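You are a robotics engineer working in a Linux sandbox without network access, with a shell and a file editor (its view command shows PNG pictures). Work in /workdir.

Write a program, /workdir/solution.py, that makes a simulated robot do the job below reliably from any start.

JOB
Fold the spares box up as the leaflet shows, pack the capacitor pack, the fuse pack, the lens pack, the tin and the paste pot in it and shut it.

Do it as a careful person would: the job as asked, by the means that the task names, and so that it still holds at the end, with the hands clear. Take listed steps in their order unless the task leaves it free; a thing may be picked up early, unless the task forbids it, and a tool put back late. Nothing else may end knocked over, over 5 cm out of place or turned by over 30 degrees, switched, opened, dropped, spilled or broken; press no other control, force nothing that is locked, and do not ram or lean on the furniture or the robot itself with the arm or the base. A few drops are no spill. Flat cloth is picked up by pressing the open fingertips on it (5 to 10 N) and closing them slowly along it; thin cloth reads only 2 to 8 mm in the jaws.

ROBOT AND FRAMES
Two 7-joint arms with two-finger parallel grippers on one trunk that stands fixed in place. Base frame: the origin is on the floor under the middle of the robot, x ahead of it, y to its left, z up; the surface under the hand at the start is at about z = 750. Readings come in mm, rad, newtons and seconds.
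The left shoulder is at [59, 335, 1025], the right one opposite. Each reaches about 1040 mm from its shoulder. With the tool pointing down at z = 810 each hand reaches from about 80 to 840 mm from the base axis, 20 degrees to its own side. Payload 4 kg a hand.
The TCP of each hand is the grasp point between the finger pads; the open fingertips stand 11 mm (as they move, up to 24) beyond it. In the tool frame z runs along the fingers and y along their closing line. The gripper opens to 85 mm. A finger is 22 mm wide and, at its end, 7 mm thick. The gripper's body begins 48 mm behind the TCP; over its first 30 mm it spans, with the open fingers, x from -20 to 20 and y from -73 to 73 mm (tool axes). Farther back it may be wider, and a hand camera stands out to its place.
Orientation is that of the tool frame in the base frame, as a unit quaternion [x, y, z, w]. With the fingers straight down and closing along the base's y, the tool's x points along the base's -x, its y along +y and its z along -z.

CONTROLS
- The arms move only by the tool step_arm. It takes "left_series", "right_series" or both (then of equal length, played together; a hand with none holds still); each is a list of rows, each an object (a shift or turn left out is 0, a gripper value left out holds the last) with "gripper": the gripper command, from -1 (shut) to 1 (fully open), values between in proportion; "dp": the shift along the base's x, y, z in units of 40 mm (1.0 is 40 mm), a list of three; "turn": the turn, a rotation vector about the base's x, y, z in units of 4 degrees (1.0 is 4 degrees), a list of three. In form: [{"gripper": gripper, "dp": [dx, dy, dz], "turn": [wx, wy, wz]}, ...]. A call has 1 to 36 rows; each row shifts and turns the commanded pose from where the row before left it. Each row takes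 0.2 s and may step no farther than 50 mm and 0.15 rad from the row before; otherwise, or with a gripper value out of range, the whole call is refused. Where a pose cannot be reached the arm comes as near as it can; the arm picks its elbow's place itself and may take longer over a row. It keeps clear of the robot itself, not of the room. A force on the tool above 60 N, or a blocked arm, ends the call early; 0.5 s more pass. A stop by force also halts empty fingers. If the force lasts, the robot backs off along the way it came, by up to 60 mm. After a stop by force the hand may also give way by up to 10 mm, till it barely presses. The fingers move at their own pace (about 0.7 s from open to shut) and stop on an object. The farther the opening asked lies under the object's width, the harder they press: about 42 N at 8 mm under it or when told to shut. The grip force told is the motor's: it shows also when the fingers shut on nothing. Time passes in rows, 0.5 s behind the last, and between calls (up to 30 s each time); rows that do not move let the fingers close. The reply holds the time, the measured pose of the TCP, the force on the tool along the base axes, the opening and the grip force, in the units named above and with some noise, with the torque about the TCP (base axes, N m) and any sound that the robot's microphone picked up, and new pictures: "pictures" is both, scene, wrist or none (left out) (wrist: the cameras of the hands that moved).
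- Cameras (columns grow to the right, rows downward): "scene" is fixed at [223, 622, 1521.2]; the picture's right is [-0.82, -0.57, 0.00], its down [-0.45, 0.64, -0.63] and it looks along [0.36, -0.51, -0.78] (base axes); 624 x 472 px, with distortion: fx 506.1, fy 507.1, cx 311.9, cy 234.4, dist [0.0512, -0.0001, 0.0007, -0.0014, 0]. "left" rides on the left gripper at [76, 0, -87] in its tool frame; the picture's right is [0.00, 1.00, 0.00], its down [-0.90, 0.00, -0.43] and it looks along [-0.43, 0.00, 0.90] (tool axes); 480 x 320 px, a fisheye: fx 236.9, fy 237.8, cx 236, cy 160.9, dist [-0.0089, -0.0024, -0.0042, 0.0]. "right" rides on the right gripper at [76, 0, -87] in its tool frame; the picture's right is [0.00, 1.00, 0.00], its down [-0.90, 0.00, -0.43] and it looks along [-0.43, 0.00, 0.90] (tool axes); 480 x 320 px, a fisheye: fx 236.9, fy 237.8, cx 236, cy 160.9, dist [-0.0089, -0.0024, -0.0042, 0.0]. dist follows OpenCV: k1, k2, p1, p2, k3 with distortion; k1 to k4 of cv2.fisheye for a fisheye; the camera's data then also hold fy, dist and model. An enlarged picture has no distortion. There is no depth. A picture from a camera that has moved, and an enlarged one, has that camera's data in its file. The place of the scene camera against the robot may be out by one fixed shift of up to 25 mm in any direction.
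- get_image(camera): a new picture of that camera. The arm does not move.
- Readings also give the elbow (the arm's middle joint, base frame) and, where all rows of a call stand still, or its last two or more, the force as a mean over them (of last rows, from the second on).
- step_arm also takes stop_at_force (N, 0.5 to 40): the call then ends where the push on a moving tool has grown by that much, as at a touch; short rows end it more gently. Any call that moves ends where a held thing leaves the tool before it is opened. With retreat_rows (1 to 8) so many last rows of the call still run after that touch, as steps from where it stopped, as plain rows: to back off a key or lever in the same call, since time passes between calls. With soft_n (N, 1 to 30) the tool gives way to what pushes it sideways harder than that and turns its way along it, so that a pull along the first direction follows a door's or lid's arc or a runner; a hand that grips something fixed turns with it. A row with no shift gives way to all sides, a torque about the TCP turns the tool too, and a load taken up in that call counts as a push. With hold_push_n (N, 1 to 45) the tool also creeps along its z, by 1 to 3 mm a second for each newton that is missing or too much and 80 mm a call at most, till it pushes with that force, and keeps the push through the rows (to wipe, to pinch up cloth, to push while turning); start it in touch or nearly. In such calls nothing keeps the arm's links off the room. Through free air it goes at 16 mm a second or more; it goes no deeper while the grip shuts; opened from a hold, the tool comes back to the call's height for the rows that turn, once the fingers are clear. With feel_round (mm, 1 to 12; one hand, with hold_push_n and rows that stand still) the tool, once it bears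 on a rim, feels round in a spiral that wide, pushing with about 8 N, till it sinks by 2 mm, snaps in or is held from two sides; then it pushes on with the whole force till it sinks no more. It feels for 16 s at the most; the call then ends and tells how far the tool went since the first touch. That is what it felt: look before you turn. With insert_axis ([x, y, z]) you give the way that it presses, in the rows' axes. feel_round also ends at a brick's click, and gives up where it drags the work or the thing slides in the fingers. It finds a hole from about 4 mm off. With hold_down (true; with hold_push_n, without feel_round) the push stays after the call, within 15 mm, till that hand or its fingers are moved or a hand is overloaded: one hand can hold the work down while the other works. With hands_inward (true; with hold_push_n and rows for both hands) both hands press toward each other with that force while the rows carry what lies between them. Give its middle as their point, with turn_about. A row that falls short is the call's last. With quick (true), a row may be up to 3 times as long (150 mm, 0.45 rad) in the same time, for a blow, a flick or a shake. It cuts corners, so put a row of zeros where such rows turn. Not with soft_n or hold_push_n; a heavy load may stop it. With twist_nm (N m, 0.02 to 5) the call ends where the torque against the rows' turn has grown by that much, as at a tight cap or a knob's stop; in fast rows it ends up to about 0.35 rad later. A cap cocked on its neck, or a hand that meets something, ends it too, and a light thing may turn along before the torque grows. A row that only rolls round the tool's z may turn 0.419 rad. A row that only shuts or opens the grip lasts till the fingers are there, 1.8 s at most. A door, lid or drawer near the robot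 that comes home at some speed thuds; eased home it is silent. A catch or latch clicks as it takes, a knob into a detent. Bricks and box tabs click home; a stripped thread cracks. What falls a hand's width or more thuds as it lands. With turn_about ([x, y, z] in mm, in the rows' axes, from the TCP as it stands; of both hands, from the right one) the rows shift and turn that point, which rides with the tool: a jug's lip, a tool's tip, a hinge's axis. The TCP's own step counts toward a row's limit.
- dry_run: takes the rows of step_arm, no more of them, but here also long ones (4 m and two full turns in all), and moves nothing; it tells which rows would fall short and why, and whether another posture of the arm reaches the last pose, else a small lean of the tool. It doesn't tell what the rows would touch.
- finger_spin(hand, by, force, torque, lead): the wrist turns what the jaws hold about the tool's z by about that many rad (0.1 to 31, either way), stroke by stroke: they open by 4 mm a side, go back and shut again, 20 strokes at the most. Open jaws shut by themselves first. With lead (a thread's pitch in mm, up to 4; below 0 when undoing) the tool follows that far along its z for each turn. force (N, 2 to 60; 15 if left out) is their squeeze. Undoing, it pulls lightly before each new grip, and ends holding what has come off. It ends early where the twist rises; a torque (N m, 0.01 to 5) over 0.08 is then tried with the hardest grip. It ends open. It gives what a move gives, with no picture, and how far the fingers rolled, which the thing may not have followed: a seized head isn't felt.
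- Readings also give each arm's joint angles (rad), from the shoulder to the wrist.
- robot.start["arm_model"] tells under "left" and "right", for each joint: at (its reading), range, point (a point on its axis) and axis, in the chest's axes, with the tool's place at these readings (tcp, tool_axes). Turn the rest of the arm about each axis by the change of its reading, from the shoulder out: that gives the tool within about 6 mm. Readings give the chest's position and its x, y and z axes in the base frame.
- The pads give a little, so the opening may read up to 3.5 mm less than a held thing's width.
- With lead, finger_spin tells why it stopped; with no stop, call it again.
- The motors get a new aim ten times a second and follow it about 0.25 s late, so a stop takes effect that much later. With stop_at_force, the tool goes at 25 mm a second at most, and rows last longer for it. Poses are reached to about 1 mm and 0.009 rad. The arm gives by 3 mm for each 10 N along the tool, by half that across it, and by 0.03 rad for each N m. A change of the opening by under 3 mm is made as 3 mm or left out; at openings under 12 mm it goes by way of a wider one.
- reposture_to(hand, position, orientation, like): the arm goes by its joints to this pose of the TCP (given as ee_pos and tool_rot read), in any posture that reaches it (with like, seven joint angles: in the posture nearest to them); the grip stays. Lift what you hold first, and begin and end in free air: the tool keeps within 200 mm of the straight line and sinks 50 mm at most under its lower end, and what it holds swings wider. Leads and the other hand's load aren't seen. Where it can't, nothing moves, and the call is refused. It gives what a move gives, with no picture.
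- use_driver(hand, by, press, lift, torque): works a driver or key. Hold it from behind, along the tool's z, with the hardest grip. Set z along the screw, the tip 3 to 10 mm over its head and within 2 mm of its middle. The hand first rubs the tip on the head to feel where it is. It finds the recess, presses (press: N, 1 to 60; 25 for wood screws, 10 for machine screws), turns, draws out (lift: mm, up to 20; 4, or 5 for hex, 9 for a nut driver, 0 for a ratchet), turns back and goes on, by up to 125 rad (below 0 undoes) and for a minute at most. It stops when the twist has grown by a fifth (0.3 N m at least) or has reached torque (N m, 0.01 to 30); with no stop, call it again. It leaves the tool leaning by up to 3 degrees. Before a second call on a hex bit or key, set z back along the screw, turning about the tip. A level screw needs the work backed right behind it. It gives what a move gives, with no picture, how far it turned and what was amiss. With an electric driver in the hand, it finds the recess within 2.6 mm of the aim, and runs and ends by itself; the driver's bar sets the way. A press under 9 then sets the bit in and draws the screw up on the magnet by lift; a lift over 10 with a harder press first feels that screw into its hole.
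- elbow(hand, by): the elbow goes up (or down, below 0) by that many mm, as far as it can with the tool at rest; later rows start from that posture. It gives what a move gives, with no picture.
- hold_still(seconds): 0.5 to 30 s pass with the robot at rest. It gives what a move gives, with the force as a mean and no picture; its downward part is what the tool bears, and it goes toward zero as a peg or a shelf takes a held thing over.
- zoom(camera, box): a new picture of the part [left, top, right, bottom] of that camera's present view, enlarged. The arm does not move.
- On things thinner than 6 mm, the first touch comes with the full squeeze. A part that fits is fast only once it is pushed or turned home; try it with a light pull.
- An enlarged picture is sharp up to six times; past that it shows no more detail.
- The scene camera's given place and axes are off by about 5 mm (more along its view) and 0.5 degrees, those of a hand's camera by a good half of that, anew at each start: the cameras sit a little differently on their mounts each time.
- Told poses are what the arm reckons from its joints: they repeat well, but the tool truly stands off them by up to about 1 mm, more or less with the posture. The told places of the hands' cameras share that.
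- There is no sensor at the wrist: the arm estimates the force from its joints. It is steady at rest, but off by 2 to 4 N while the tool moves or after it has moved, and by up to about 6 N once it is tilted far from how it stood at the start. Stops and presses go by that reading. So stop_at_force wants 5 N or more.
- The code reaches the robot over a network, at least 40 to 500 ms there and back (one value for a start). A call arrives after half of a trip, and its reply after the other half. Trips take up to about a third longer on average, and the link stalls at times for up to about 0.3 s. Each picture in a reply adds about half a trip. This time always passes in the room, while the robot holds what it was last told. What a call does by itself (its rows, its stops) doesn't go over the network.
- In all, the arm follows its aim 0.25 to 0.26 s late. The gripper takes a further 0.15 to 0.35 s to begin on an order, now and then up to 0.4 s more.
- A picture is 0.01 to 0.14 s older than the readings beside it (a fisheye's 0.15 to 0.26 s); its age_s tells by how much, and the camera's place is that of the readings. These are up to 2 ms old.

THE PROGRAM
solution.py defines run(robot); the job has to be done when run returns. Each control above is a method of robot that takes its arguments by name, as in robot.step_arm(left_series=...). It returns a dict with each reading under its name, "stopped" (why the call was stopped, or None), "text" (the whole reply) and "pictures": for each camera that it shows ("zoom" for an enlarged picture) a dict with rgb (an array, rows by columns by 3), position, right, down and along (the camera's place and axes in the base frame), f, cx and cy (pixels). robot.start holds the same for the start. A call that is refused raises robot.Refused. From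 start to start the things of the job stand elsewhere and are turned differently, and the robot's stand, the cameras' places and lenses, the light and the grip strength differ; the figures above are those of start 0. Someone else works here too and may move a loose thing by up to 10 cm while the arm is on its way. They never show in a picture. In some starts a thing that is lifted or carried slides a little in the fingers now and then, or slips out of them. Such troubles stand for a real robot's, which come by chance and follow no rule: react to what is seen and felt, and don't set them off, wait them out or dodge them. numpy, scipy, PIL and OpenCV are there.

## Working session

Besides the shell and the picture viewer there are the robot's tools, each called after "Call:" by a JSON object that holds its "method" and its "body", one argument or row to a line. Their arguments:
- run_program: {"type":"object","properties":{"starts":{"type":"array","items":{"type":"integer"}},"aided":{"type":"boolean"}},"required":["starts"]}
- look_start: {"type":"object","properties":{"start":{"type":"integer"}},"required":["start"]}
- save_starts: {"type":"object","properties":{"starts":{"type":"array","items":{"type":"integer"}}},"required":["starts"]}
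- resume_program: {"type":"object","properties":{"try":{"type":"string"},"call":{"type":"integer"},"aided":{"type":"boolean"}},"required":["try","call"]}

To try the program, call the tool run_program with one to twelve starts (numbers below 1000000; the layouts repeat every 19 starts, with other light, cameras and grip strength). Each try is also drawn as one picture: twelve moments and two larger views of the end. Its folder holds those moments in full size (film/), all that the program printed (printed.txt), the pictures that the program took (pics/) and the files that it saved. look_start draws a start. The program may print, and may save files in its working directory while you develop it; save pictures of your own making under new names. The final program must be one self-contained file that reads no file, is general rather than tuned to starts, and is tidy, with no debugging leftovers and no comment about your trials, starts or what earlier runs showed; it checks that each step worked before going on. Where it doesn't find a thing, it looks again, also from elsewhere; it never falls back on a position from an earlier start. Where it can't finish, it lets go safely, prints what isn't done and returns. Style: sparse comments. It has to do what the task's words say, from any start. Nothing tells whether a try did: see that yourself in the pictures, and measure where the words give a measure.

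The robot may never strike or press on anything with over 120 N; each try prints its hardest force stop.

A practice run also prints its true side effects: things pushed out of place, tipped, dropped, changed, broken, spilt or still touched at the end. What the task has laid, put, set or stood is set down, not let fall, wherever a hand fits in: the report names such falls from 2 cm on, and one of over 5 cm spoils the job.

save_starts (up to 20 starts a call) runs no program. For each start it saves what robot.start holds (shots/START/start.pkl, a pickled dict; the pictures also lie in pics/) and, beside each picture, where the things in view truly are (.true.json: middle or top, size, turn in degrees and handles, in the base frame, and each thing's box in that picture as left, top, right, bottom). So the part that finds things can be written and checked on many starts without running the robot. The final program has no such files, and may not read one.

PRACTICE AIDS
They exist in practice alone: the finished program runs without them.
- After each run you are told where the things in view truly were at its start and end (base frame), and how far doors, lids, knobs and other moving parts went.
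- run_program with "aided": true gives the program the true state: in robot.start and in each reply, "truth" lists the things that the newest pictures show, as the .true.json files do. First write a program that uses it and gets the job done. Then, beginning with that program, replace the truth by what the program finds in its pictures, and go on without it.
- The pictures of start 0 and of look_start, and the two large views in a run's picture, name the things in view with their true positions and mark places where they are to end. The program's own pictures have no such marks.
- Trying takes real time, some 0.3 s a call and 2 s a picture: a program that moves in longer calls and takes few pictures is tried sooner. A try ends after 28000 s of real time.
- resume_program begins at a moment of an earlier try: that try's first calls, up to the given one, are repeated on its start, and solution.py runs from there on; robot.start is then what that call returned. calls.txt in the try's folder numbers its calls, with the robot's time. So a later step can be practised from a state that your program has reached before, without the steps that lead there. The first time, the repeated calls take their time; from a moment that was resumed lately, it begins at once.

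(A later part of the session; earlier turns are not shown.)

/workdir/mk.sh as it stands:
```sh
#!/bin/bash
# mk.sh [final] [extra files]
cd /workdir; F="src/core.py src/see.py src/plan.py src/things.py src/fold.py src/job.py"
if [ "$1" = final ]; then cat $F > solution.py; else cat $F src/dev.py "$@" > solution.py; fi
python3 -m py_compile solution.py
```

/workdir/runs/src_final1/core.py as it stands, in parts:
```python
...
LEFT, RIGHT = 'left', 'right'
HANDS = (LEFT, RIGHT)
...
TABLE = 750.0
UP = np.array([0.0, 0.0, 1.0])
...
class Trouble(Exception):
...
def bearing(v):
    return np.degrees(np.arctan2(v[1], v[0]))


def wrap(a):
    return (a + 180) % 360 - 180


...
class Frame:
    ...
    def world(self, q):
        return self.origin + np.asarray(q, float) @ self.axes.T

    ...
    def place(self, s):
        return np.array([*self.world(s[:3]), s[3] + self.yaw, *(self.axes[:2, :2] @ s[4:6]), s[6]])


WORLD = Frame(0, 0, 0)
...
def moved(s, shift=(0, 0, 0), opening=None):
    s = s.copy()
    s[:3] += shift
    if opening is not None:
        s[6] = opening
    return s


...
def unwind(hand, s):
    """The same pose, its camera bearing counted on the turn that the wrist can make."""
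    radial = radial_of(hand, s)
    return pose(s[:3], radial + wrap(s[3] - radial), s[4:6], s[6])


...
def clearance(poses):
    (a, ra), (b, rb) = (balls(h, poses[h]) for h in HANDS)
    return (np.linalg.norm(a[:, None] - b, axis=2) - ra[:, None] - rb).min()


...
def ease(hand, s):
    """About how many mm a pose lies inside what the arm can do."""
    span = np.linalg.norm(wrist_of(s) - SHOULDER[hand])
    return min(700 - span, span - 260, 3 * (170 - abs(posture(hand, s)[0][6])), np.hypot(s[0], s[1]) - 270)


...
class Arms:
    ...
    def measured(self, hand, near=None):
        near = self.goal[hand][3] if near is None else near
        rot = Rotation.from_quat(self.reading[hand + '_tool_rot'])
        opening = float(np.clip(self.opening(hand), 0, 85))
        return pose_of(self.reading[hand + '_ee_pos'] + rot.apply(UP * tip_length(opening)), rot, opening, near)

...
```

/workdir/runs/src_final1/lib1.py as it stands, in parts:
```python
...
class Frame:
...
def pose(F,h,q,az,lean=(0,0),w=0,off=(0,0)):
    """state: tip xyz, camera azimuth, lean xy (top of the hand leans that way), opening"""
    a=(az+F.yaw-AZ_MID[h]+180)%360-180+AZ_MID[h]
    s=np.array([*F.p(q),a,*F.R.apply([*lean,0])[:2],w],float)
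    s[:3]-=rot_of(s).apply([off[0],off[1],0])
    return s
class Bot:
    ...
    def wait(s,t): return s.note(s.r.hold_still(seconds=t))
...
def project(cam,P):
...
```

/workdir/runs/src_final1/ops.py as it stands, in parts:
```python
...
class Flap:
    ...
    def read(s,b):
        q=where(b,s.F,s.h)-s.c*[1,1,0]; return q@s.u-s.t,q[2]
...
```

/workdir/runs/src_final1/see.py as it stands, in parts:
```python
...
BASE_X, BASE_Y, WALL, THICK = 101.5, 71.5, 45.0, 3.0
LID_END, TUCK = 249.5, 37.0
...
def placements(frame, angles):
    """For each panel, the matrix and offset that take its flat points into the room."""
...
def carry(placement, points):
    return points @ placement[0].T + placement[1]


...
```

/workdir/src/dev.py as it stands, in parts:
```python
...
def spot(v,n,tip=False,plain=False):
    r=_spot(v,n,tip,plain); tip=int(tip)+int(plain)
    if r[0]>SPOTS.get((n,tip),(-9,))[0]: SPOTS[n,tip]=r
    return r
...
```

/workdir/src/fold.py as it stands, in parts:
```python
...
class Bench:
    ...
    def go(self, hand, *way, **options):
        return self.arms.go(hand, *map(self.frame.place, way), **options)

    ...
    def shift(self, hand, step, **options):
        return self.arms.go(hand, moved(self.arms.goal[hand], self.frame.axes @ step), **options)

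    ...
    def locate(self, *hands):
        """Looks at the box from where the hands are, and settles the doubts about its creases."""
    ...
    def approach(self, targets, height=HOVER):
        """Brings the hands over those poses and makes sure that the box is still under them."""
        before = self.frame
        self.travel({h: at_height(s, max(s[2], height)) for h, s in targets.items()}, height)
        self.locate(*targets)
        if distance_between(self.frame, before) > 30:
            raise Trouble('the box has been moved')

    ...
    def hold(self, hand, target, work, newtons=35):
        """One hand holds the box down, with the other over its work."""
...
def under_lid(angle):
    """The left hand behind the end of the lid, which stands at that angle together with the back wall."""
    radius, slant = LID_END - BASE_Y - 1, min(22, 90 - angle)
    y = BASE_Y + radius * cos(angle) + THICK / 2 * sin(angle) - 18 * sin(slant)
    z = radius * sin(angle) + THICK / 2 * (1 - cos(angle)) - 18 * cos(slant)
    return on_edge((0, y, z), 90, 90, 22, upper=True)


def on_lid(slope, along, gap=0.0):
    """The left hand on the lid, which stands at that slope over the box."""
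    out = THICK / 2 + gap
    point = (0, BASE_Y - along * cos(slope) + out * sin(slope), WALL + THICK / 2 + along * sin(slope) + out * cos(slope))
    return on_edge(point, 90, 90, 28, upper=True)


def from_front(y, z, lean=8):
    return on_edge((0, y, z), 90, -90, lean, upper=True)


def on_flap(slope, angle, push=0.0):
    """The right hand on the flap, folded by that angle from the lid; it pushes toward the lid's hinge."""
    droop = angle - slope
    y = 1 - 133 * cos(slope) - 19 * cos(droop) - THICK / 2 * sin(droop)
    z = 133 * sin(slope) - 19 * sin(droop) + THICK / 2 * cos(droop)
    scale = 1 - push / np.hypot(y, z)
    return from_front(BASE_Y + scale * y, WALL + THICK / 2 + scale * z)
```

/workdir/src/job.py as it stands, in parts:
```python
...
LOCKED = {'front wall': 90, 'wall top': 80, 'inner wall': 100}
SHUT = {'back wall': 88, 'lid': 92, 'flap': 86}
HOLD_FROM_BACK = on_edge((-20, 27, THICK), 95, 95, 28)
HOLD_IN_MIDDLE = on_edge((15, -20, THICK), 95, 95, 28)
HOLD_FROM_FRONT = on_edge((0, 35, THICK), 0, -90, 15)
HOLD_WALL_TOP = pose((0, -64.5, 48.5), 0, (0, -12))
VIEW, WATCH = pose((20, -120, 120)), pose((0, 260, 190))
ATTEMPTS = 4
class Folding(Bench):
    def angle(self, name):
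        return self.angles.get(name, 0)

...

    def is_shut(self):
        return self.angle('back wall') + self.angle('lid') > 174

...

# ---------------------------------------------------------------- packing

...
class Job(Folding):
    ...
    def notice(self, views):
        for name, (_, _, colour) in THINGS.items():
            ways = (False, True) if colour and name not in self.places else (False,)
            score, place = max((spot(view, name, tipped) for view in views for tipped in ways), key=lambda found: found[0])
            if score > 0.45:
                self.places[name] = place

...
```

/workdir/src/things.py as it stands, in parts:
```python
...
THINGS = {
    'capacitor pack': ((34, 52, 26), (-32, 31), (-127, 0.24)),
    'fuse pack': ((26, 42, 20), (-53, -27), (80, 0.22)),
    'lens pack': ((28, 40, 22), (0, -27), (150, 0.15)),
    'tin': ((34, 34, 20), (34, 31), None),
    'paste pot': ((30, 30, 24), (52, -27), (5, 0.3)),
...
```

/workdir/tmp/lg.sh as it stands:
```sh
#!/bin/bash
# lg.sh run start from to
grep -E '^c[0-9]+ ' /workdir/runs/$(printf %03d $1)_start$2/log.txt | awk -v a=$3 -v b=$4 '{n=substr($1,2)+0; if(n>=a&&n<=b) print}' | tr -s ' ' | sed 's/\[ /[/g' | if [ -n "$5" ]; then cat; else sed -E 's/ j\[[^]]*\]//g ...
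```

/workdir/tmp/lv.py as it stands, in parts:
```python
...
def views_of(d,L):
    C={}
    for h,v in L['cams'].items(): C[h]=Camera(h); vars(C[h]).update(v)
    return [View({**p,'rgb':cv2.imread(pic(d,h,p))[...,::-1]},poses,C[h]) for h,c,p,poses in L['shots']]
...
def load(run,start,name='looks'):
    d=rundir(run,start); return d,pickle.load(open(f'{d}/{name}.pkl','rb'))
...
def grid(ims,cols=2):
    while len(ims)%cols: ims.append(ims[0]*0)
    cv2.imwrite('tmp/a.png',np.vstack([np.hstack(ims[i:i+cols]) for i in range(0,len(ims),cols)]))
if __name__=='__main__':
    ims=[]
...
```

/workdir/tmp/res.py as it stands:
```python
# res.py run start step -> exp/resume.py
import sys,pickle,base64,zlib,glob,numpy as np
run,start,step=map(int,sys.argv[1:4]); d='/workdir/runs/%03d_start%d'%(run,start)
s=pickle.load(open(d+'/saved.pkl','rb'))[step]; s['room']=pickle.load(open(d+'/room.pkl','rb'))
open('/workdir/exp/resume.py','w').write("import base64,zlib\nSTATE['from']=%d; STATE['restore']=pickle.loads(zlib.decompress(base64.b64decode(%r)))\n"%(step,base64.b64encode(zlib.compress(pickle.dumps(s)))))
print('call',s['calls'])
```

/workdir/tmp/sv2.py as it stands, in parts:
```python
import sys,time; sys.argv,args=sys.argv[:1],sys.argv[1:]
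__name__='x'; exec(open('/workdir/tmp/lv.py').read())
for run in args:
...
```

```bash
cd /workdir; tmp/lg.sh 62 145 419 438; echo; sed -n '/shut_lid/,$p' runs/062_start150/out.txt | cut -c1-200;  n=$(grep shut_lid runs/062_start150/out.txt | head -1 | sed -E 's/.* c([0-9]+) .*/\1/'); tmp/lg.sh 62 150 $((n+3)) $((n+22))
```

```text
c419 t729.3 [-0.3 293.2 110.1] w0.0 F[2.2 -4.1 0.1] | [0.3 -77.8 109.3] w0.0 F[1.2 0.5 -0.3]
c420 t729.3 [-0.3 293.2 110.1] w0.0 F[2.2 -4.1 0.1] | [0.3 -77.8 109.3] w0.0 F[1.2 0.5 -0.3]
c421 t730.8 [-1.3 297.6 110. ] w0.0 F[2.2 -3.9 -0.1] | [-0.1 -83. 54.1] w0.0 F[0.6 1.5 0.8]
c422 t732.4 [-1.4 297.5 110.2] w0.0 F[2.1 -3.9 0. ] | [-0.2 -75. 42.4] w0.0 F[1.1 -2.5 4.2]
c423 t733.8 [-1. 242.5 37.7] w0.0 F[-0.2 -2.8 1.4] | [-0.2 -75. 42.4] w0.0 F[1. -1.9 4.1]
c424 t737.8 [-0.4 86.1 156.8] w0.0 F[1.2 -0.5 1.3] | [-0.2 -74.9 42.4] w0.0 F[1. -2. 3.5]
c425 t740.4 [-1. 48.9 86.4] w0.0 F[0.8 -0.5 2. ] | [-0.3 -74.4 42.9] w0.0 F[1.1 -0.1 4.5]
c426 t742.8 [0.7 65. 53.8] w0.0 F[-1.4 -1.7 12.5] | [-0.3 -74.4 42.9] w0.0 F[1.3 0.5 3.9]
c427 t743.8 [0.8 65.4 52.8] w0.0 F[-3.2 -1.1 22.9] | [-0.2 -74.3 43. ] w0.0 F[1.3 0.7 3.9]
c428 t745.9 [0.9 65.5 52.7] w0.0 F[-3.2 -1.1 22.9] | [-0.1 -75.4 110.3] w0.0 F[0. 0.4 -1.6]
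c429 t751.0 [1.1 69.1 52.2] w0.0 F[-2.9 3.1 20.9] | [-0.2 -70.1 50.8] w0.0 F[-0.5 -2.7 2.5]
c430 t752.2 [1.1 68.8 52.3] w0.0 F[-2.9 2.7 21.2] | [-0.3 -81.2 49.7] w0.0 F[2.2 1.1 0.8]
c431 t753.6 [1.3 69.4 52.1] w0.0 F[-1.6 3.3 20.3] | [-0.4 -59.2 81. ] w0.0 F[0.4 -10.6 2.9]
c432 t755.2 [1.4 70.2 52.7] w0.0 F[-0.8 -1.1 3.6] | [-0.2 -59.9 79.4] w0.0 F[-0. -2.6 1.5]
c433 t758.8 [1.6 70.7 52.6] w0.0 F[-0.1 -0.2 4. ] | [-0.2 -59.4 79.4] w0.0 F[-0.2 -1.8 1.2]
c434 t760.4 [-0.4 149.7 139.4] w0.0 F[0.8 -0.1 -0.5] | [-0.1 -58.7 79.3] w0.0 F[-0.6 0.9 2. ]
c435 t761.6 [0.4 150.1 139.1] w0.0 F[-0. -0.3 0.4] | [0.1 -59.5 138.4] w0.0 F[0.5 -0.4 -1.5]
c436 t762.7 [0.3 150.1 139.2] w0.0 F[-0. -0.4 0.4] | [-0.2 -59.6 138.9] w0.0 F[0.2 -0.4 -0.8]
c437 t762.7 [0.3 150.1 139.2] w0.0 F[-0. -0.4 0.4] | [-0.2 -59.6 138.9] w0.0 F[0.2 -0.4 -0.8]
c438 t762.7 [0.3 150.1 139.2] w0.0 F[-0. -0.4 0.4] | [-0.2 -59.6 138.9] w0.0 F[0.2 -0.4 -0.8]

shut_lid s22 c396 t657 at [481.  91.] -20
   #38 c401 rl q0.90 mv [-1.4 -3. ] -0.2 err [-0.3 -2.3] 0.2 wt 80/94 iw 100/85 (0.2s)
   #39 c419 lr q0.93,0.91 mv [0.2 3.4] -0.1 err [-0.8  0.9] -0.1 wt 80/93 iw 100/86 bw 86/87 l 90/92 f 86/87 (0.6s)
c399 t666.3 [0.1 294.1 110.1] w0.0 F[-0.2 0.9 0.6] | [-0.4 -76.9 109.9] w0.0 F[2. 2.8 -0.4]
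c400 t666.3 [0.1 294.1 110.1] w0.0 F[-0.2 0.9 0.6] | [-0.4 -76.9 109.9] w0.0 F[2. 2.8 -0.4]
c401 t666.3 [0.1 294.1 110.1] w0.0 F[-0.2 0.9 0.6] | [-0.4 -76.9 109.9] w0.0 F[2. 2.8 -0.4]
c402 t667.7 [0.6 297.2 110.1] w0.0 F[0.2 1.6 1.5] | [-0.8 -82.8 54.6] w0.0 F[1.9 2.1 0.4]
c403 t669.2 [0.9 297.7 110.3] w0.0 F[-0.7 2.1 0.7] | [-0.4 -75.4 43.1] w0.0 F[0.9 -1.1 7. ]
c404 t670.4 [-0. 244. 33.3] w0.0 F[1.5 1. 1.3] | [-0.5 -75.3 43.2] w0.0 F[1. -0.4 6.6]
c405 t674.8 [0.3 86.3 156.6] w0.0 F[0.7 1.9 -0.6] | [-0.4 -75.2 43.1] w0.0 F[1. -0.6 6.9]
c406 t677.4 [1.1 48.8 86.2] w0.0 F[0.7 3.1 3. ] | [-0.3 -75. 43.2] w0.0 F[1. -0.3 7.2]
c407 t679.8 [1.4 64.3 52.9] w0.0 F[-0.2 1.1 10.1] | [-0.3 -74.8 43.3] w0.0 F[0.5 0.1 8.8]
c408 t680.7 [1.5 64.3 52.4] w0.0 F[-2.5 1.9 20.3] | [-0.3 -74.8 43.3] w0.0 F[0.6 0.6 8.2]
c409 t683.0 [1.5 64.4 52.6] w0.0 F[-2.7 1.7 20.9] | [-1. -74.5 110.4] w0.0 F[1.7 1.2 -1.6]
c410 t688.2 [2. 67.5 51.9] w0.0 F[-1.8 4.3 21.3] | [-0.3 -69.3 48.3] w0.0 F[1.4 -3.8 0.6]
c411 t689.3 [2.1 67.4 51.9] w0.0 F[-1.5 4.4 21.4] | [-0.4 -80.1 49.4] w0.0 F[0.2 0.2 -0.2]
c412 t690.7 [2.1 67.3 51.9] w0.0 F[-1.3 4. 21.3] | [-0.7 -53.8 79.5] w0.0 F[-0.2 0.5 -0.3]
c413 t693.3 [2.1 66.2 51.6] w0.0 F[-1.3 3. 20.7] | [-0.2 -55.8 49.2] w0.0 F[-0.1 -2.1 7.3]
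c414 t696.9 [2.1 66.2 51.5] w0.0 F[-1. 2.9 20.5] | [-0.1 -55.7 49.1] w0.0 F[-0. -2. 7.3]
c415 t698.4 [0.4 149.6 140.3] w0.0 F[2.2 1.1 1.1] | [-0.1 -55.7 49.1] w0.0 F[-0.3 -2.1 7.7]
c416 t699.7 [1.1 150.3 140.2] w0.0 F[2.6 1.1 0.6] | [-0.5 -60.6 138.8] w0.0 F[1.8 0. -0.6]
c417 t700.8 [1.1 150.3 140.3] w0.0 F[2.6 1.3 0.7] | [-0.3 -60.5 139. ] w0.0 F[1.7 -0.3 -0.7]
c418 t700.8 [1.1 150.3 140.3] w0.0 F[2.6 1.3 0.7] | [-0.3 -60.5 139. ] w0.0 F[1.7 -0.3 -0.7]
```

View /workdir/runs/062_start145/film/11_989s.png

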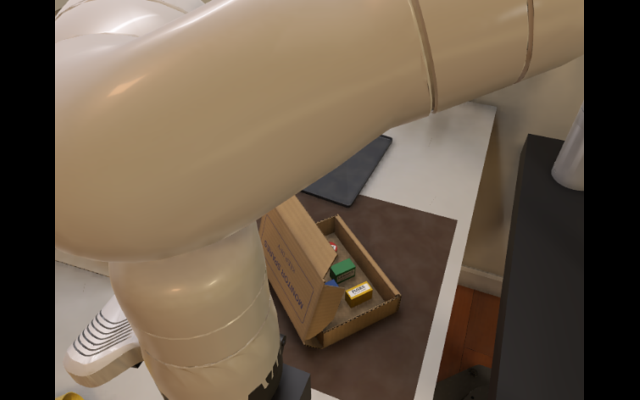

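```bash
cd /workdir; tmp/lg.sh 62 145 461 476; echo; tmp/lg.sh 62 145 502 517; cat /tmp/bash_jobs.1000/9156d1676fe8/rc
```

```text
c461 t801.3 [-0.5 160.7 192.3] w0.0 F[0.1 -1.1 1.4] | [0.2 -75.8 108.7] w0.0 F[0.5 0.6 -1.9]
c462 t802.8 [-0.2 159.2 192.3] w0.0 F[0.1 -1. 1.4] | [0.3 -80.6 53.1] w0.0 F[0.5 1.2 -1.2]
c463 t804.3 [-0.2 159.1 192.3] w0.0 F[-0.1 -1. 1.4] | [-0.2 -72.5 42.6] w0.0 F[1.4 -0.9 5.2]
c464 t805.3 [-0.7 110.6 152.2] w0.0 F[-0. -1.1 0.6] | [-0.1 -72.6 42.5] w0.0 F[1.3 -0.8 4.7]
c465 t807.9 [-0.7 86.7 154.7] w0.0 F[1.1 -0.9 1.3] | [-0.2 -72.5 42.5] w0.0 F[1.4 -1.2 5.3]
c466 t810.5 [1. 57.8 97.2] w0.0 F[-0.4 8.4 23.5] | [-0.2 -72.7 42.4] w0.0 F[1.5 -1.1 5. ]
c467 t812.9 [3. 77.6 66.2] w0.0 F[1.4 11.9 34.2] | [-0.2 -72.9 42.4] w0.0 F[1.6 -1.4 5.1]
c468 t813.9 [0.1 67. 52.8] w0.0 F[-2.7 -0.6 23.5] | [-0.2 -72.7 42.6] w0.0 F[0.7 -2.7 3.5]
c469 t816.0 [0.4 67.1 52.7] w0.0 F[-2. -0.9 22.9] | [-0.5 -72.7 109.3] w0.0 F[0.8 0. 0.3]
c470 t821.2 [0.6 68.2 52.2] w0.0 F[-1.4 0.5 21.9] | [-0.4 -65.3 52.1] w0.0 F[0.1 -0.6 7.7]
c471 t822.4 [0.7 66.7 52.2] w0.0 F[-1.5 -1.2 21.4] | [-0.3 -79.7 48.2] w0.0 F[-0.6 1.5 -0.8]
c472 t823.9 [1.2 67.8 51.8] w0.0 F[0.5 -0.9 21.2] | [-0.1 -51.6 78.5] w0.0 F[3.2 0.6 -1.5]
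c473 t826.5 [0.9 69.1 51.6] w0.0 F[0.5 0.5 21.2] | [-0.3 -51.8 51.8] w0.0 F[0.5 -3. 10.4]
c474 t830.1 [0.9 69. 51.6] w0.0 F[0.6 0.4 21.2] | [-0.2 -51.9 51.6] w0.0 F[0.7 -2.8 10.3]
c475 t831.7 [-1. 149.8 139. ] w0.0 F[0.3 -1. 0.6] | [-0.2 -51.7 51.5] w0.0 F[0.6 -2.7 10.1]
c476 t832.9 [-1. 150.2 138.9] w0.0 F[-0.4 -0.2 0.6] | [-0.1 -59.7 137.6] w0.0 F[-1.1 0. -0.6]

c502 t872.8 [-0.1 163. 191.9] w0.0 F[1.1 -2.1 2. ] | [-1. -75.8 108.3] w0.0 F[0.8 0.4 -1.2]
c503 t874.4 [0.5 187.4 191.8] w0.0 F[0.5 -2.2 1.6] | [0.6 -82.2 54.1] w0.0 F[-0.8 0.1 -2.5]
c504 t876.0 [0.5 187.2 192. ] w0.0 F[0.5 -2.3 1.5] | [-0.3 -74.8 44.3] w0.0 F[0.9 -3.5 7.6]
c505 t877.9 [0.8 110.9 153.4] w0.0 F[1.1 -1. 1.1] | [-0.2 -74.8 44.3] w0.0 F[0.8 -3.5 7.6]
c506 t880.5 [0.1 86.5 156. ] w0.0 F[-0.5 -0.7 0.9] | [-0.3 -74.7 44.3] w0.0 F[0.7 -3.3 7.5]
c507 t883.1 [1.7 58.2 97.5] w0.0 F[-0.2 8.4 24.1] | [-0.2 -74.8 44.3] w0.0 F[1. -3.2 7.2]
c508 t885.5 [3.5 78.6 66.2] w0.0 F[1.6 15.4 32.9] | [-0.2 -75.1 44.2] w0.0 F[1. -3.3 7.3]
c509 t886.5 [3.5 80.6 62.2] w0.0 F[1.2 17.1 36.9] | [-0.2 -75.1 44.2] w0.0 F[0.8 -5. 9.3]
c510 t888.6 [3.3 79.4 60.6] w0.0 F[1.8 15. 34.3] | [-0.4 -74.1 110.3] w0.0 F[-1. -0.1 -0.1]
c511 t893.8 [3.1 76.4 57.9] w0.0 F[1.8 11.5 29.6] | [-0.1 -68.4 48.3] w0.0 F[1.4 0. -0.5]
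c512 t895.1 [2.9 75.4 57. ] w0.0 F[1.5 10.5 28.5] | [-0.6 -80.1 49.9] w0.0 F[-0.4 2. 0.5]
c513 t896.5 [3.2 74.9 56.2] w0.0 F[1.7 9.9 27. ] | [-0.2 -54.1 80.1] w0.0 F[1.4 -1.5 1.3]
c514 t899.1 [3.3 74.5 55.3] w0.0 F[1.7 9.5 25.7] | [0.2 -55.1 45. ] w0.0 F[0. -1.3 0.1]
c515 t902.7 [3.2 73.8 55.1] w0.0 F[1.8 8.8 25.3] | [0.2 -56.3 44.5] w0.0 F[0.1 -2.9 0.2]
c516 t904.3 [-0.6 150.5 139.2] w0.0 F[1.3 -0.9 -0.9] | [0.1 -54.7 44.4] w0.0 F[0.1 0.8 -0.9]
c517 t906.2 [0.2 150.4 140. ] w0.0 F[1.3 -1.9 -0.1] | [-0.2 -60.1 138.3] w0.0 F[0.8 1.8 -1.7]cat: /tmp/bash_jobs.1000/9156d1676fe8/rc: No such file or directory
```

```bash
cd /workdir; cat > tmp/cl.py <<'E'
for _f in ('core','see','plan','things','fold','job'): exec(open(f'/workdir/src/{_f}.py').read())
for F in (Frame(457,142,-40),Frame(481,91,-20),Frame(520,120,-5)):
    L=F.place(moved(on_lid(28,17,-3),(0,3,0)))
    for y,z,lean in ((-70,85,8),(-42,82,8),(-75,98,8),(-42,95,8),(-42,95,16),(-42,95,22),(-44,47,8),(-44,47,16)):
        R=F.place(from_front(y,z,lean)); print((y,z,lean),'%.0f/%.0f'%(clearance({LEFT:L,RIGHT:R}),ease(RIGHT,unwind(RIGHT,R))),end=' ')
    print()
E
python3 tmp/cl.py; cat /tmp/bash_jobs.1000/9156d1676fe8/rc
```

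```text
(-70, 85, 8) 80/143 (-42, 82, 8) 53/161 (-75, 98, 8) 89/139 (-42, 95, 8) 59/157 (-42, 95, 16) 79/165 (-42, 95, 22) 93/166 (-44, 47, 8) 44/163 (-44, 47, 16) 64/164 
(-70, 85, 8) 80/184 (-42, 82, 8) 53/171 (-75, 98, 8) 89/182 (-42, 95, 8) 59/168 (-42, 95, 16) 79/195 (-42, 95, 22) 93/195 (-44, 47, 8) 44/181 (-44, 47, 16) 64/194 
(-70, 85, 8) 80/126 (-42, 82, 8) 53/109 (-75, 98, 8) 89/126 (-42, 95, 8) 59/105 (-42, 95, 16) 79/137 (-42, 95, 22) 93/160 (-44, 47, 8) 44/117 (-44, 47, 16) 64/148 cat: /tmp/bash_jobs.1000/9156d1676fe8/rc: No such file or directory
```

```bash
cd /workdir; python3 - <<'E'
s=open('src/job.py').read()
a=s.index('    def is_shut(self):'); b=s.index('# ---------------------------------------------------------------- packing')
new='''    def slope(self):
        return 180 - self.angle('back wall') - self.angle('lid')

    def swing_lid(self):
        """The left hand swings the lid over and holds it half shut, while the right steadies the box."""
        end = carry(placements(WORLD, self.angles)['lid'], np.array([0, LID_END, 0]))
        start = np.clip(bearing((end[1] - BASE_Y, end[2] - TABLE)) - 11, 7, 80)
        guard, known = from_front(-67.8, 51, 30), self.frame
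        self.approach({RIGHT: guard, LEFT: moved(under_lid(start), (0, 50, 40))}, 110)
        # From here the cameras see little of the box's outline: enough to tell that it has moved, not to place it better.
        if np.linalg.norm(self.frame.origin - known.origin) < 7 and abs(wrap(self.frame.yaw - known.yaw)) < 2:
            self.frame = known
        self.doubts = [LID_WAY]
        self.go(RIGHT, moved(guard, (0, -5, 9)))
        self.holder = RIGHT
        self.go(RIGHT, moved(guard, (0, 3, -5.5)), speed=4)
        self.go(LEFT, moved(under_lid(start), (0, 30, 20)), under_lid(start))
        self.go(LEFT, *map(under_lid, np.linspace(start + 5, 89, 10)), speed=20)
        self.go(LEFT, on_lid(85, 110), on_lid(77, 95), on_lid(68, 80), on_lid(60, 65), on_lid(52, 55), speed=12)
        self.go(LEFT, on_lid(45, 48, -1), on_lid(37, 40, -1.5), on_lid(30, 32, -2), on_lid(28, 17, -3), speed=6)
        self.shift(LEFT, -6 * UP, speed=4)
        self.holder = LEFT
        self.go(RIGHT, moved(guard, (0, -6, 8)), from_front(-100, 70, 30), BEFORE_LID)

    def shut_lid(self):
        """While the left hand holds the lid down at its hinge, the right steers the flap in and presses the lid home."""
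        if self.slope() < 6:
            return
        slope = min(self.slope(), 28)
        if self.slope() > 22:
            self.swing_lid()
        else:
            self.hold(LEFT, on_lid(slope, 17), BEFORE_LID, 20)
        self.doubts = [LID_WAY]
        fold = (28, 48, 0), (26, 48, 0), (26, 50, 2), (26, 60, 3), (26, 75, 3), (25, 90, 3), (25, 104, 3)
        lower = (20, 104, 3), (17, 104, 3), (14, 104, 3), (10, 100, 3)
        self.go(RIGHT, moved(on_flap(slope, 48), 8 * UP))
        self.go(RIGHT, *[on_flap(min(slope, s), angle, push) for s, angle, push in fold + lower], speed=4)
        self.shift(RIGHT, (0, -12, 1), speed=6)
        self.go(RIGHT, from_front(-75, 96), from_front(-42, 94), speed=20)
        self.go(RIGHT, from_front(-43, 60), from_front(-44, 47), speed=4, stop_at_force=20)
        self.arms.wait(3)
        self.go(LEFT, on_lid(28, 17, 8), pose((0, 150, 140), 90))
        self.holder = None
        self.go(RIGHT, moved(self.frame_pose(RIGHT), 18 * UP), pose((0, -60, 140), 90))
        self.angles.update(SHUT)
        self.locate(*HANDS)
        if self.slope() >= 6:
            raise Trouble('the lid did not stay shut')


'''
new=new.replace("        self.go(RIGHT, moved(self.frame_pose(RIGHT), 18 * UP), pose((0, -60, 140), 90))\n","        self.go(RIGHT, from_front(-44, 94), pose((0, -60, 140), 90))\n")
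s=s[:a]+new+s[b:]
s=s.replace("""SHUT = {'back wall': 88, 'lid': 92, 'flap': 86}
""","""SHUT = {'back wall': 88, 'lid': 92, 'flap': 86}
LID_WAY = [{'back wall': min(a, 88) - 7 * (a < 95), 'lid': max(a - 88, 7)} for a in range(12, 181, 7)]
""")
s=s.replace("""VIEW, WATCH =""","""BEFORE_LID = from_front(-100, 115)
VIEW, WATCH =""")
open('src/job.py','w').write(s)
E
cat /tmp/bash_jobs.1000/9156d1676fe8/rc
```

```text
cat: /tmp/bash_jobs.1000/9156d1676fe8/rc: No such file or directory
```

```bash
cd /workdir; cat > tmp/an3.py <<'E'
import pickle,numpy as np
rows=pickle.load(open('tmp/rows3.pkl','rb'))
for n in ('capacitor pack','fuse pack','lens pack'):
    R=[r for r in rows if r[3]==n]
    U=[r for r in R if r[7] and not r[6]]
    q=np.array([r[4] for r in U]); e=np.array([r[5] for r in U])
    print(n,len(U),'upright: up pct',np.percentile(q[:,0],[0,2,10,50]).round(2),' tipped-labelled/up ratio pct',np.percentile(q[:,1]/np.maximum(q[:,0],.01),[50,90,98,100]).round(2),'plain/up',np.percentile(q[:,2]/np.maximum(q[:,0],.01),[50,90,98,100]).round(2))
    Ly=[r for r in R if r[7] and r[6]]
    lab=[r for r in Ly if r[4][1]>r[4][2]]; pl=[r for r in Ly if r[4][1]<=r[4][2]]
    for t,S in (('labelled',lab),('plain',pl)):
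        if not S: continue
        q=np.array([r[4] for r in S]); e=np.array([r[5] for r in S]); k=1 if t=='labelled' else 2
        print('  lying',t,len(S),'score pct',np.percentile(q[:,k],[0,5,25,50,100]).round(2),'err',np.percentile(e[:,k],[50,95,100]).round(1),'up score',np.percentile(q[:,0],[0,50,95,100]).round(2),'ratio',np.percentile(q[:,k]/np.maximum(q[:,0],.01),[0,5,25,50]).round(2))
        print('     weakest',[(r[0],r[1],np.round(r[4],2).tolist()) for r in sorted(S,key=lambda r:r[4][k])[:3]])
    for k in (0,1,2): print('  false',k,[(r[0],r[1],round(r[4][k],2)) for r in sorted([r for r in R if r[5][k]>30],key=lambda r:-r[4][k])[:5]])
E
python3 tmp/an3.py
```

```text
capacitor pack 169 upright: up pct [0.53 0.62 0.67 0.74]  tipped-labelled/up ratio pct [0.58 0.67 0.71 0.82] plain/up [0.23 0.34 0.44 0.51]
  lying labelled 13 score pct [0.53 0.57 0.6  0.67 0.82] err [ 1.7  6.9 12.6] up score [0.33 0.5  0.67 0.75] ratio [0.97 1.02 1.2  1.45]
     weakest [('062_start151', 2, [0.5, 0.53, 0.5]), ('062_start151', 9, [0.33, 0.59, 0.19]), ('062_start151', 12, [0.33, 0.6, 0.19])]
  lying plain 45 score pct [0.5  0.56 0.63 0.65 0.69] err [ 1.7  4.6 23.9] up score [0.27 0.31 0.43 0.47] ratio [1.11 1.33 2.06 2.12]
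     weakest [('062_start141', 2, [0.39, 0.44, 0.5]), ('062_start147', 2, [0.47, 0.36, 0.53]), ('061_start14', 2, [0.41, 0.35, 0.55])]
  false 0 [('061_start102', 12, 0.31), ('061_start7', 12, 0.31), ('061_start14', 11, 0.28), ('061_start7', 8, 0.26), ('062_start145', 8, 0.26)]
  false 1 [('061_start7', 11, 0.57), ('061_start511', 12, 0.54), ('061_start102', 11, 0.49), ('061_start511', 18, 0.47), ('061_start102', 2, 0.46)]
  false 2 [('049_start107', 3, 0.48), ('042_start12', 3, 0.46), ('062_start145', 9, 0.33), ('061_start511', 18, 0.32), ('061_start7', 2, 0.31)]
fuse pack 213 upright: up pct [0.58 0.62 0.66 0.75]  tipped-labelled/up ratio pct [0.74 0.81 0.83 0.89] plain/up [0.4  0.86 0.94 0.99]
  lying labelled 38 score pct [0.65 0.68 0.7  0.72 0.91] err [1.  2.7 3.5] up score [0.6  0.69 0.74 0.75] ratio [0.9  0.98 1.04 1.1 ]
     weakest [('062_start145', 6, [0.72, 0.65, 0.35]), ('062_start151', 6, [0.68, 0.68, 0.4]), ('062_start145', 5, [0.67, 0.68, 0.32])]
  lying plain 24 score pct [0.52 0.55 0.57 0.61 0.7 ] err [1.6 2.7 3.2] up score [0.24 0.3  0.33 0.41] ratio [1.36 1.66 1.89 2.1 ]
     weakest [('061_start14', 16, [0.29, 0.28, 0.52]), ('062_start143', 19, [0.34, 0.3, 0.55]), ('062_start134', 21, [0.41, 0.32, 0.55])]
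  false 0 [('062_start136', 18, 0.34), ('062_start143', 19, 0.34), ('055_start120', 7, 0.32), ('062_start143', 16, 0.32), ('062_start151', 15, 0.32)]
  false 1 [('055_start126', 2, 0.47), ('062_start141', 15, 0.38), ('062_start141', 12, 0.37), ('062_start141', 9, 0.37), ('062_start136', 18, 0.33)]
  false 2 [('062_start145', 7, 0.64), ('061_start511', 10, 0.6), ('062_start150', 6, 0.59), ('062_start141', 6, 0.58), ('061_start102', 6, 0.42)]
lens pack 194 upright: up pct [0.7  0.71 0.77 0.85]  tipped-labelled/up ratio pct [0.75 0.8  0.82 0.84] plain/up [0.28 0.55 0.65 0.73]
  lying labelled 30 score pct [0.78 0.79 0.8  0.84 0.93] err [1.  2.4 2.4] up score [0.41 0.6  0.73 0.76] ratio [1.13 1.15 1.32 1.44]
     weakest [('062_start138', 22, [0.43, 0.78, 0.26]), ('062_start138', 30, [0.6, 0.78, 0.26]), ('062_start138', 31, [0.46, 0.79, 0.27])]
  lying plain 27 score pct [0.51 0.58 0.66 0.68 0.69] err [1.6 2.4 2.5] up score [0.28 0.31 0.32 0.33] ratio [1.73 2.01 2.14 2.17]
     weakest [('062_start143', 5, [0.3, 0.29, 0.51]), ('061_start14', 8, [0.28, 0.27, 0.56]), ('061_start14', 10, [0.29, 0.28, 0.64])]
  false 0 [('061_start102', 17, 0.33), ('061_start7', 17, 0.33), ('062_start141', 7, 0.33), ('061_start14', 12, 0.32), ('046_start6', 3, 0.3)]
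  false 1 [('061_start102', 17, 0.32), ('061_start7', 17, 0.32), ('061_start14', 12, 0.32), ('062_start141', 7, 0.31), ('055_start111', 5, 0.27)]
  false 2 [('051_start111', 4, 0.57), ('042_start0', 4, 0.56), ('051_start114', 4, 0.56), ('055_start111', 5, 0.55), ('062_start150', 10, 0.52)]
```

```bash
cd /workdir; cat > tmp/iv.py <<'E'
exec(open('/workdir/tmp/lv.py').read().split("if __name__")[0])
ims=[]
for a in sys.argv[1:]:
    run,start,i=map(int,a.split(':')); d,D=load(run,start,'items')
    for v in views_of(d,D[i])[:2]:
        im=cv2.resize(np.uint8((v.rgb[...,::-1]*(0.55+0.45*v.clear[...,None])).clip(0,255)),None,fx=1.3,fy=1.3,interpolation=cv2.INTER_CUBIC)
        for n in THINGS:
            (q,f),tip=max(((spot(v,n,*w),k) for k,w in enumerate(((0,0),(1,0),(1,1))[:3 if THINGS[n][2] else 1])),key=lambda r:r[0][0])
            w,l,h=f.size; P=v.project(f.world([(a*l/2,b*w/2,3.5+h) for a,b in ((1,1),(1,-1),(-1,-1),(-1,1))]))*1.3
            if q>0.4: cv2.putText(im,'%s%s %.2f'%(n[:3],'~'*tip,q),(int(P[:,0].max()),int(P[:,1].mean())),0,0.45,(0,255,255*(tip>0)),1); cv2.polylines(im,[P.astype(np.int32)],True,(0,255,255*(tip>0)),1)
        cv2.putText(im,a,(4,14),0,0.5,(0,255,255),1); ims.append(im)
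grid(ims,3)
E
python3 tmp/iv.py 61:7:11 61:511:12 49:107:3 55:126:2 62:145:7 51:111:4
```

```text
(no output)
```

View /workdir/tmp/a.png

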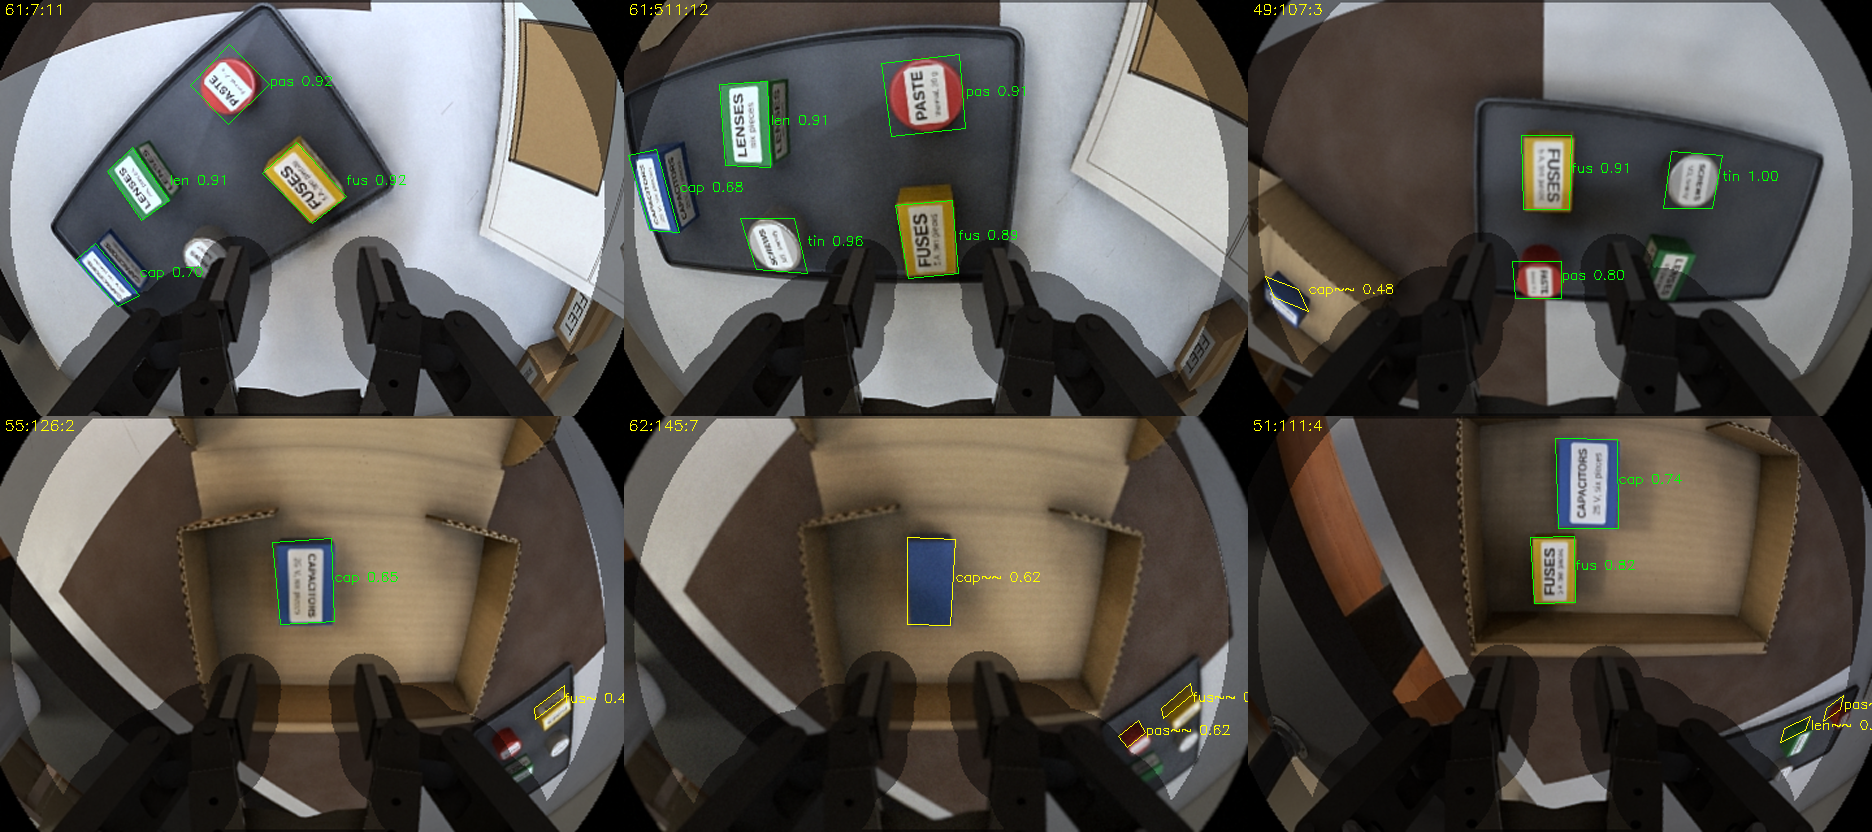

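```bash
cd /workdir; python3 - <<'E'
s=open('src/job.py').read()
s=s.replace("""            ways = (False, True) if colour and name not in self.places else (False,)
            score, place = max((spot(view, name, tipped) for view in views for tipped in ways), key=lambda found: found[0])
""","""            ways = [(), (True, False), (True, True)] if colour and name not in self.places else [()]
            score, place = max((spot(view, name, *way) for view in views for way in ways), key=lambda found: found[0])
""")
open('src/job.py','w').write(s)
E
python3 tmp/res.py 62 145 22; cat > exp/retry.py <<'E'
STATE['from']=21; STATE['restore']['calls']=438
STATE['restore']['angles'].update({'back wall':86,'lid':78,'flap':86}); STATE['restore']['frame']=(459,145,-40)
_shut=Job.shut_lid
def shut_lid(self):
    if not STATE.get('once'):
        STATE['once']=1
        for h in HANDS: self.arms.goal[h]=self.arms.measured(h,50)
        raise Trouble('as before')
    _shut(self)
Job.shut_lid=shut_lid
E
./mk.sh exp/resume.py exp/retry.py
```

```text
call 416
```

Call:
{"method": "resume_program", "body": {
  "try": "062_start145",
  "call": 438,
  "aided": true
}}

```text
start 145: the program ran to its end; ended at 830 s after 40 calls; force stops 0; side effects: none; picture: runs/063_start145/film.png
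truly, at the start (base frame, mm): spares box middle [528.0, 169.0, 752.0], turned 108.0 degrees; capacitor pack middle [535.0, -265.0, 767.0], turned 172.0 degrees; spares box inside top [527.0, 169.0, 753.0], turned 108.0 degrees; fuse pack middle [580.0, -98.0, 764.0], turned 179.0 degrees; lens pack middle [511.0, -177.0, 765.0], turned 170.0 degrees; tin middle [578.0, -183.0, 764.0], turned -179.0 degrees; paste pot middle [512.0, -92.0, 766.0], turned -179.0 degrees; spares box back wall middle [439.0, 140.0, 752.0], turned to -0.0 degrees (shut 90.0, open 0.0); spares box lid middle [354.0, 112.0, 752.0], turned to -0.0 degrees (shut 90.0, open 0.0); spares box left back ear middle [478.0, 22.0, 752.0], turned to 0.0 degrees (shut 90.0, open 0.0); spares box left lid wing middle [387.0, 3.0, 752.0], turned to 0.0 degrees (shut 90.0, open 0.0); spares box left side middle [567.0, 51.0, 752.0], turned to 0.0 degrees (shut 90.0, open 0.0); black parts tray middle [542.0, -180.0, 755.0], turned 175.0 degrees; spares box right back ear middle [400.0, 257.0, 752.0], turned to 0.0 degrees (shut 90.0, open 0.0); spares box right lid wing middle [316.0, 219.0, 752.0], turned to 0.0 degrees (shut 90.0, open 0.0); spares box lid flap middle [274.0, 85.0, 752.0], turned to 0.0 degrees (shut 90.0, open 0.0)
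truly, at the end (base frame, mm): spares box inside top [459.0, 146.0, 753.0], turned -40.0 degrees; black parts tray middle [542.0, -180.0, 755.0], turned 175.0 degrees; spares box left back ear middle [444.0, 246.0, 774.0], turned to 89.4 degrees (shut 90.0, open 0.0); spares box left lid wing middle [387.0, 211.0, 779.0], turned to 91.1 degrees (shut 90.0, open 0.0); spares box left side middle [381.0, 210.0, 774.0], turned to 90.0 degrees (shut 90.0, open 0.0); yellow cloth middle [704.0, 522.0, 772.0], its own corners [[594.0, 491.0, 751.0], [718.0, 485.0, 751.0], [748.0, 602.0, 751.0], [675.0, 468.0, 772.0]], 18% lying open; spares box back wall middle [505.0, 201.0, 774.0], turned to 87.2 degrees (shut 90.0, open 0.0); spares box lid middle [463.0, 150.0, 796.0], turned to 93.1 degrees (shut 90.0, open 0.0)
truly, parts that move: spares box back wall turns from 90 (shut) to 0 (open) degrees: -0 at the start, -0.3 to 90.6 on the way, 87.2 at the end; spares box lid turns from 90 (shut) to 0 (open) degrees: -0 at the start, -0 to 93.1 on the way, 93.1 at the end; spares box left back ear turns from 90 (shut) to 0 (open) degrees: 0 at the start, -65.4 to 162.1 on the way, 89.4 at the end; spares box left lid wing turns from 90 (shut) to 0 (open) degrees: 0 at the start, 0 to 158.9 on the way, 91.1 at the end; spares box left side turns from 90 (shut) to 0 (open) degrees: 0 at the start, 0 to 156.8 on the way, 90 at the end; spares box right back ear turns from 90 (shut) to 0 (open) degrees: 0 at the start, -75.6 to 160.2 on the way, 89.4 at the end; spares box right lid wing turns from 90 (shut) to 0 (open) degrees: 0 at the start, 0 to 154 on the way, 88.1 at the end; spares box lid flap turns from 90 (shut) to 0 (open) degrees: 0 at the start, -0.9 to 100.3 on the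 way, 85.1 at the end
```

```bash
cd /workdir; cut -c1-220 runs/063_start145/out.txt; tmp/lg.sh 63 145 458 480; python3 tmp/res.py 62 145 22; echo "STATE['from']=21" > exp/x.py; ./mk.sh exp/resume.py exp/x.py
```

```text
shut_lid s21 c438 t763 at [459. 145.] -40
  TROUBLE c438: as before
  ELBOW c454 right 75->57
   #0 c457 lrl q0.94,0.94,0.94 mv [0.3 0.3] -0.0 err [ 1.3 -0.9] -0.0 fw 90 wt 80/86 iw 100 bw 86/86 l 78/79 f 86/88 s- 90 fe- 88 be- 87/89 w- 92/92 s+ 90 fe+ 88/90 be+ 87/89 w+ 92/89 (2.0s)
shut_lid s21 c457 t790 at [459. 145.] -40
   #1 c461 lr q0.93 mv [-0.6 -0.1] -0.2 err [ 0.8 -1.1] -0.1 wt 80/86 iw 100/93 (0.2s)
   #2 c474 lr q0.88,0.90 mv [0.4 1.2] 0.1 err [0.9 2.1] -0.2 wt 80/88 iw 100/93 bw 91/87 l 92/93 (0.5s)
c458 t799.3 [-0.1 65.9 74.2] w0.0 F[-1.4 -1. 1.8] | [-0.2 -110.3 112.2] w0.0 F[1.3 1.5 -0.7]
c459 t800.4 [-0.2 65.9 74.3] w0.0 F[-1.4 -1. 1.8] | [-0.1 -110.1 112.3] w0.0 F[1.3 1.5 -0.7]
c460 t800.4 [-0.2 65.9 74.3] w0.0 F[-1.4 -1. 1.8] | [-0.1 -110.1 112.3] w0.0 F[1.3 1.5 -0.7]
c461 t800.4 [-0.2 65.9 74.3] w0.0 F[-1.4 -1. 1.8] | [-0.1 -110.1 112.3] w0.0 F[1.3 1.5 -0.7]
c462 t801.6 [-0.9 66.1 57. ] w0.0 F[-0.5 -0.2 2. ] | [0.9 -110. 112.3] w0.0 F[1.2 1.7 -0.4]
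c463 t803.0 [0.5 68.1 51. ] w0.0 F[-2.5 -0.8 20.9] | [0.7 -110.3 112.4] w0.0 F[1.2 1.7 -0.3]
c464 t804.0 [0.6 68.1 51. ] w0.0 F[-2.3 -1. 20.8] | [-0.5 -82.6 79.4] w0.0 F[0.7 0.2 -0.5]
c465 t808.4 [0.9 68.8 50.8] w0.0 F[-1.5 0.3 19.9] | [-0.5 -69.9 47.4] w0.0 F[0.9 -2.6 1.4]
c466 t809.6 [0.9 68.8 50.7] w0.0 F[-1.8 0.7 20.5] | [-1. -79.2 48.5] w0.0 F[1.2 2.9 -1.2]
c467 t811.2 [1. 68.8 50.7] w0.0 F[-1.5 0.5 20.2] | [-0.8 -53. 90.7] w0.0 F[0.5 -0.1 0.9]
c468 t814.4 [1.3 67.8 50.6] w0.0 F[-1.2 -0.4 20. ] | [-0.5 -53.7 46.7] w0.0 F[-0.6 1.9 4. ]
c469 t818.0 [1.4 67.8 50.6] w0.0 F[-1. -0.3 19.9] | [-0.5 -53.7 46.7] w0.0 F[-0.6 1.9 3.9]
c470 t819.6 [-0.1 150.2 139.4] w0.0 F[1. -2.1 1.1] | [-0.5 -53.7 46.7] w0.0 F[-0.5 1.3 4.2]
c471 t821.2 [-0.1 150.7 139.3] w0.0 F[1. -1.8 0.9] | [-0.7 -60.2 138.9] w0.0 F[0.2 1.9 -0.5]
c472 t822.3 [-0.1 150.8 139.2] w0.0 F[0.9 -1.7 0.8] | [-0.6 -60. 138.4] w0.0 F[0.2 1.9 -0.4]
c473 t822.3 [-0.1 150.8 139.2] w0.0 F[0.9 -1.7 0.8] | [-0.6 -60. 138.4] w0.0 F[0.2 1.9 -0.4]
c474 t822.3 [-0.1 150.8 139.2] w0.0 F[0.9 -1.7 0.8] | [-0.6 -60. 138.4] w0.0 F[0.2 1.9 -0.4]
c475 t824.1 [-0.1 149.4 139.2] w0.0 F[1.1 -1.7 0.8] | [-1.2 -61.3 138.5] w0.0 F[0.2 2. -0.5]
c476 t824.9 [-0.2 149.5 139.2] w0.0 F[0.9 -1.7 0.8] | [-1.3 -61.2 138.5] w0.0 F[0.2 1.9 -0.5]
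c477 t825.6 [-0.1 149.4 139.2] w0.0 F[0.9 -1.7 0.8] | [-1.2 -61.3 138.5] w0.0 F[0.2 1.9 -0.4]
c478 t829.6 [-268.7 225.5 249.7] w0.0 F[1.5 -1.3 1.8] | [304.5 -392.8 248.2] w0.0 F[-0.5 1.9 -0.9]
call 416
```

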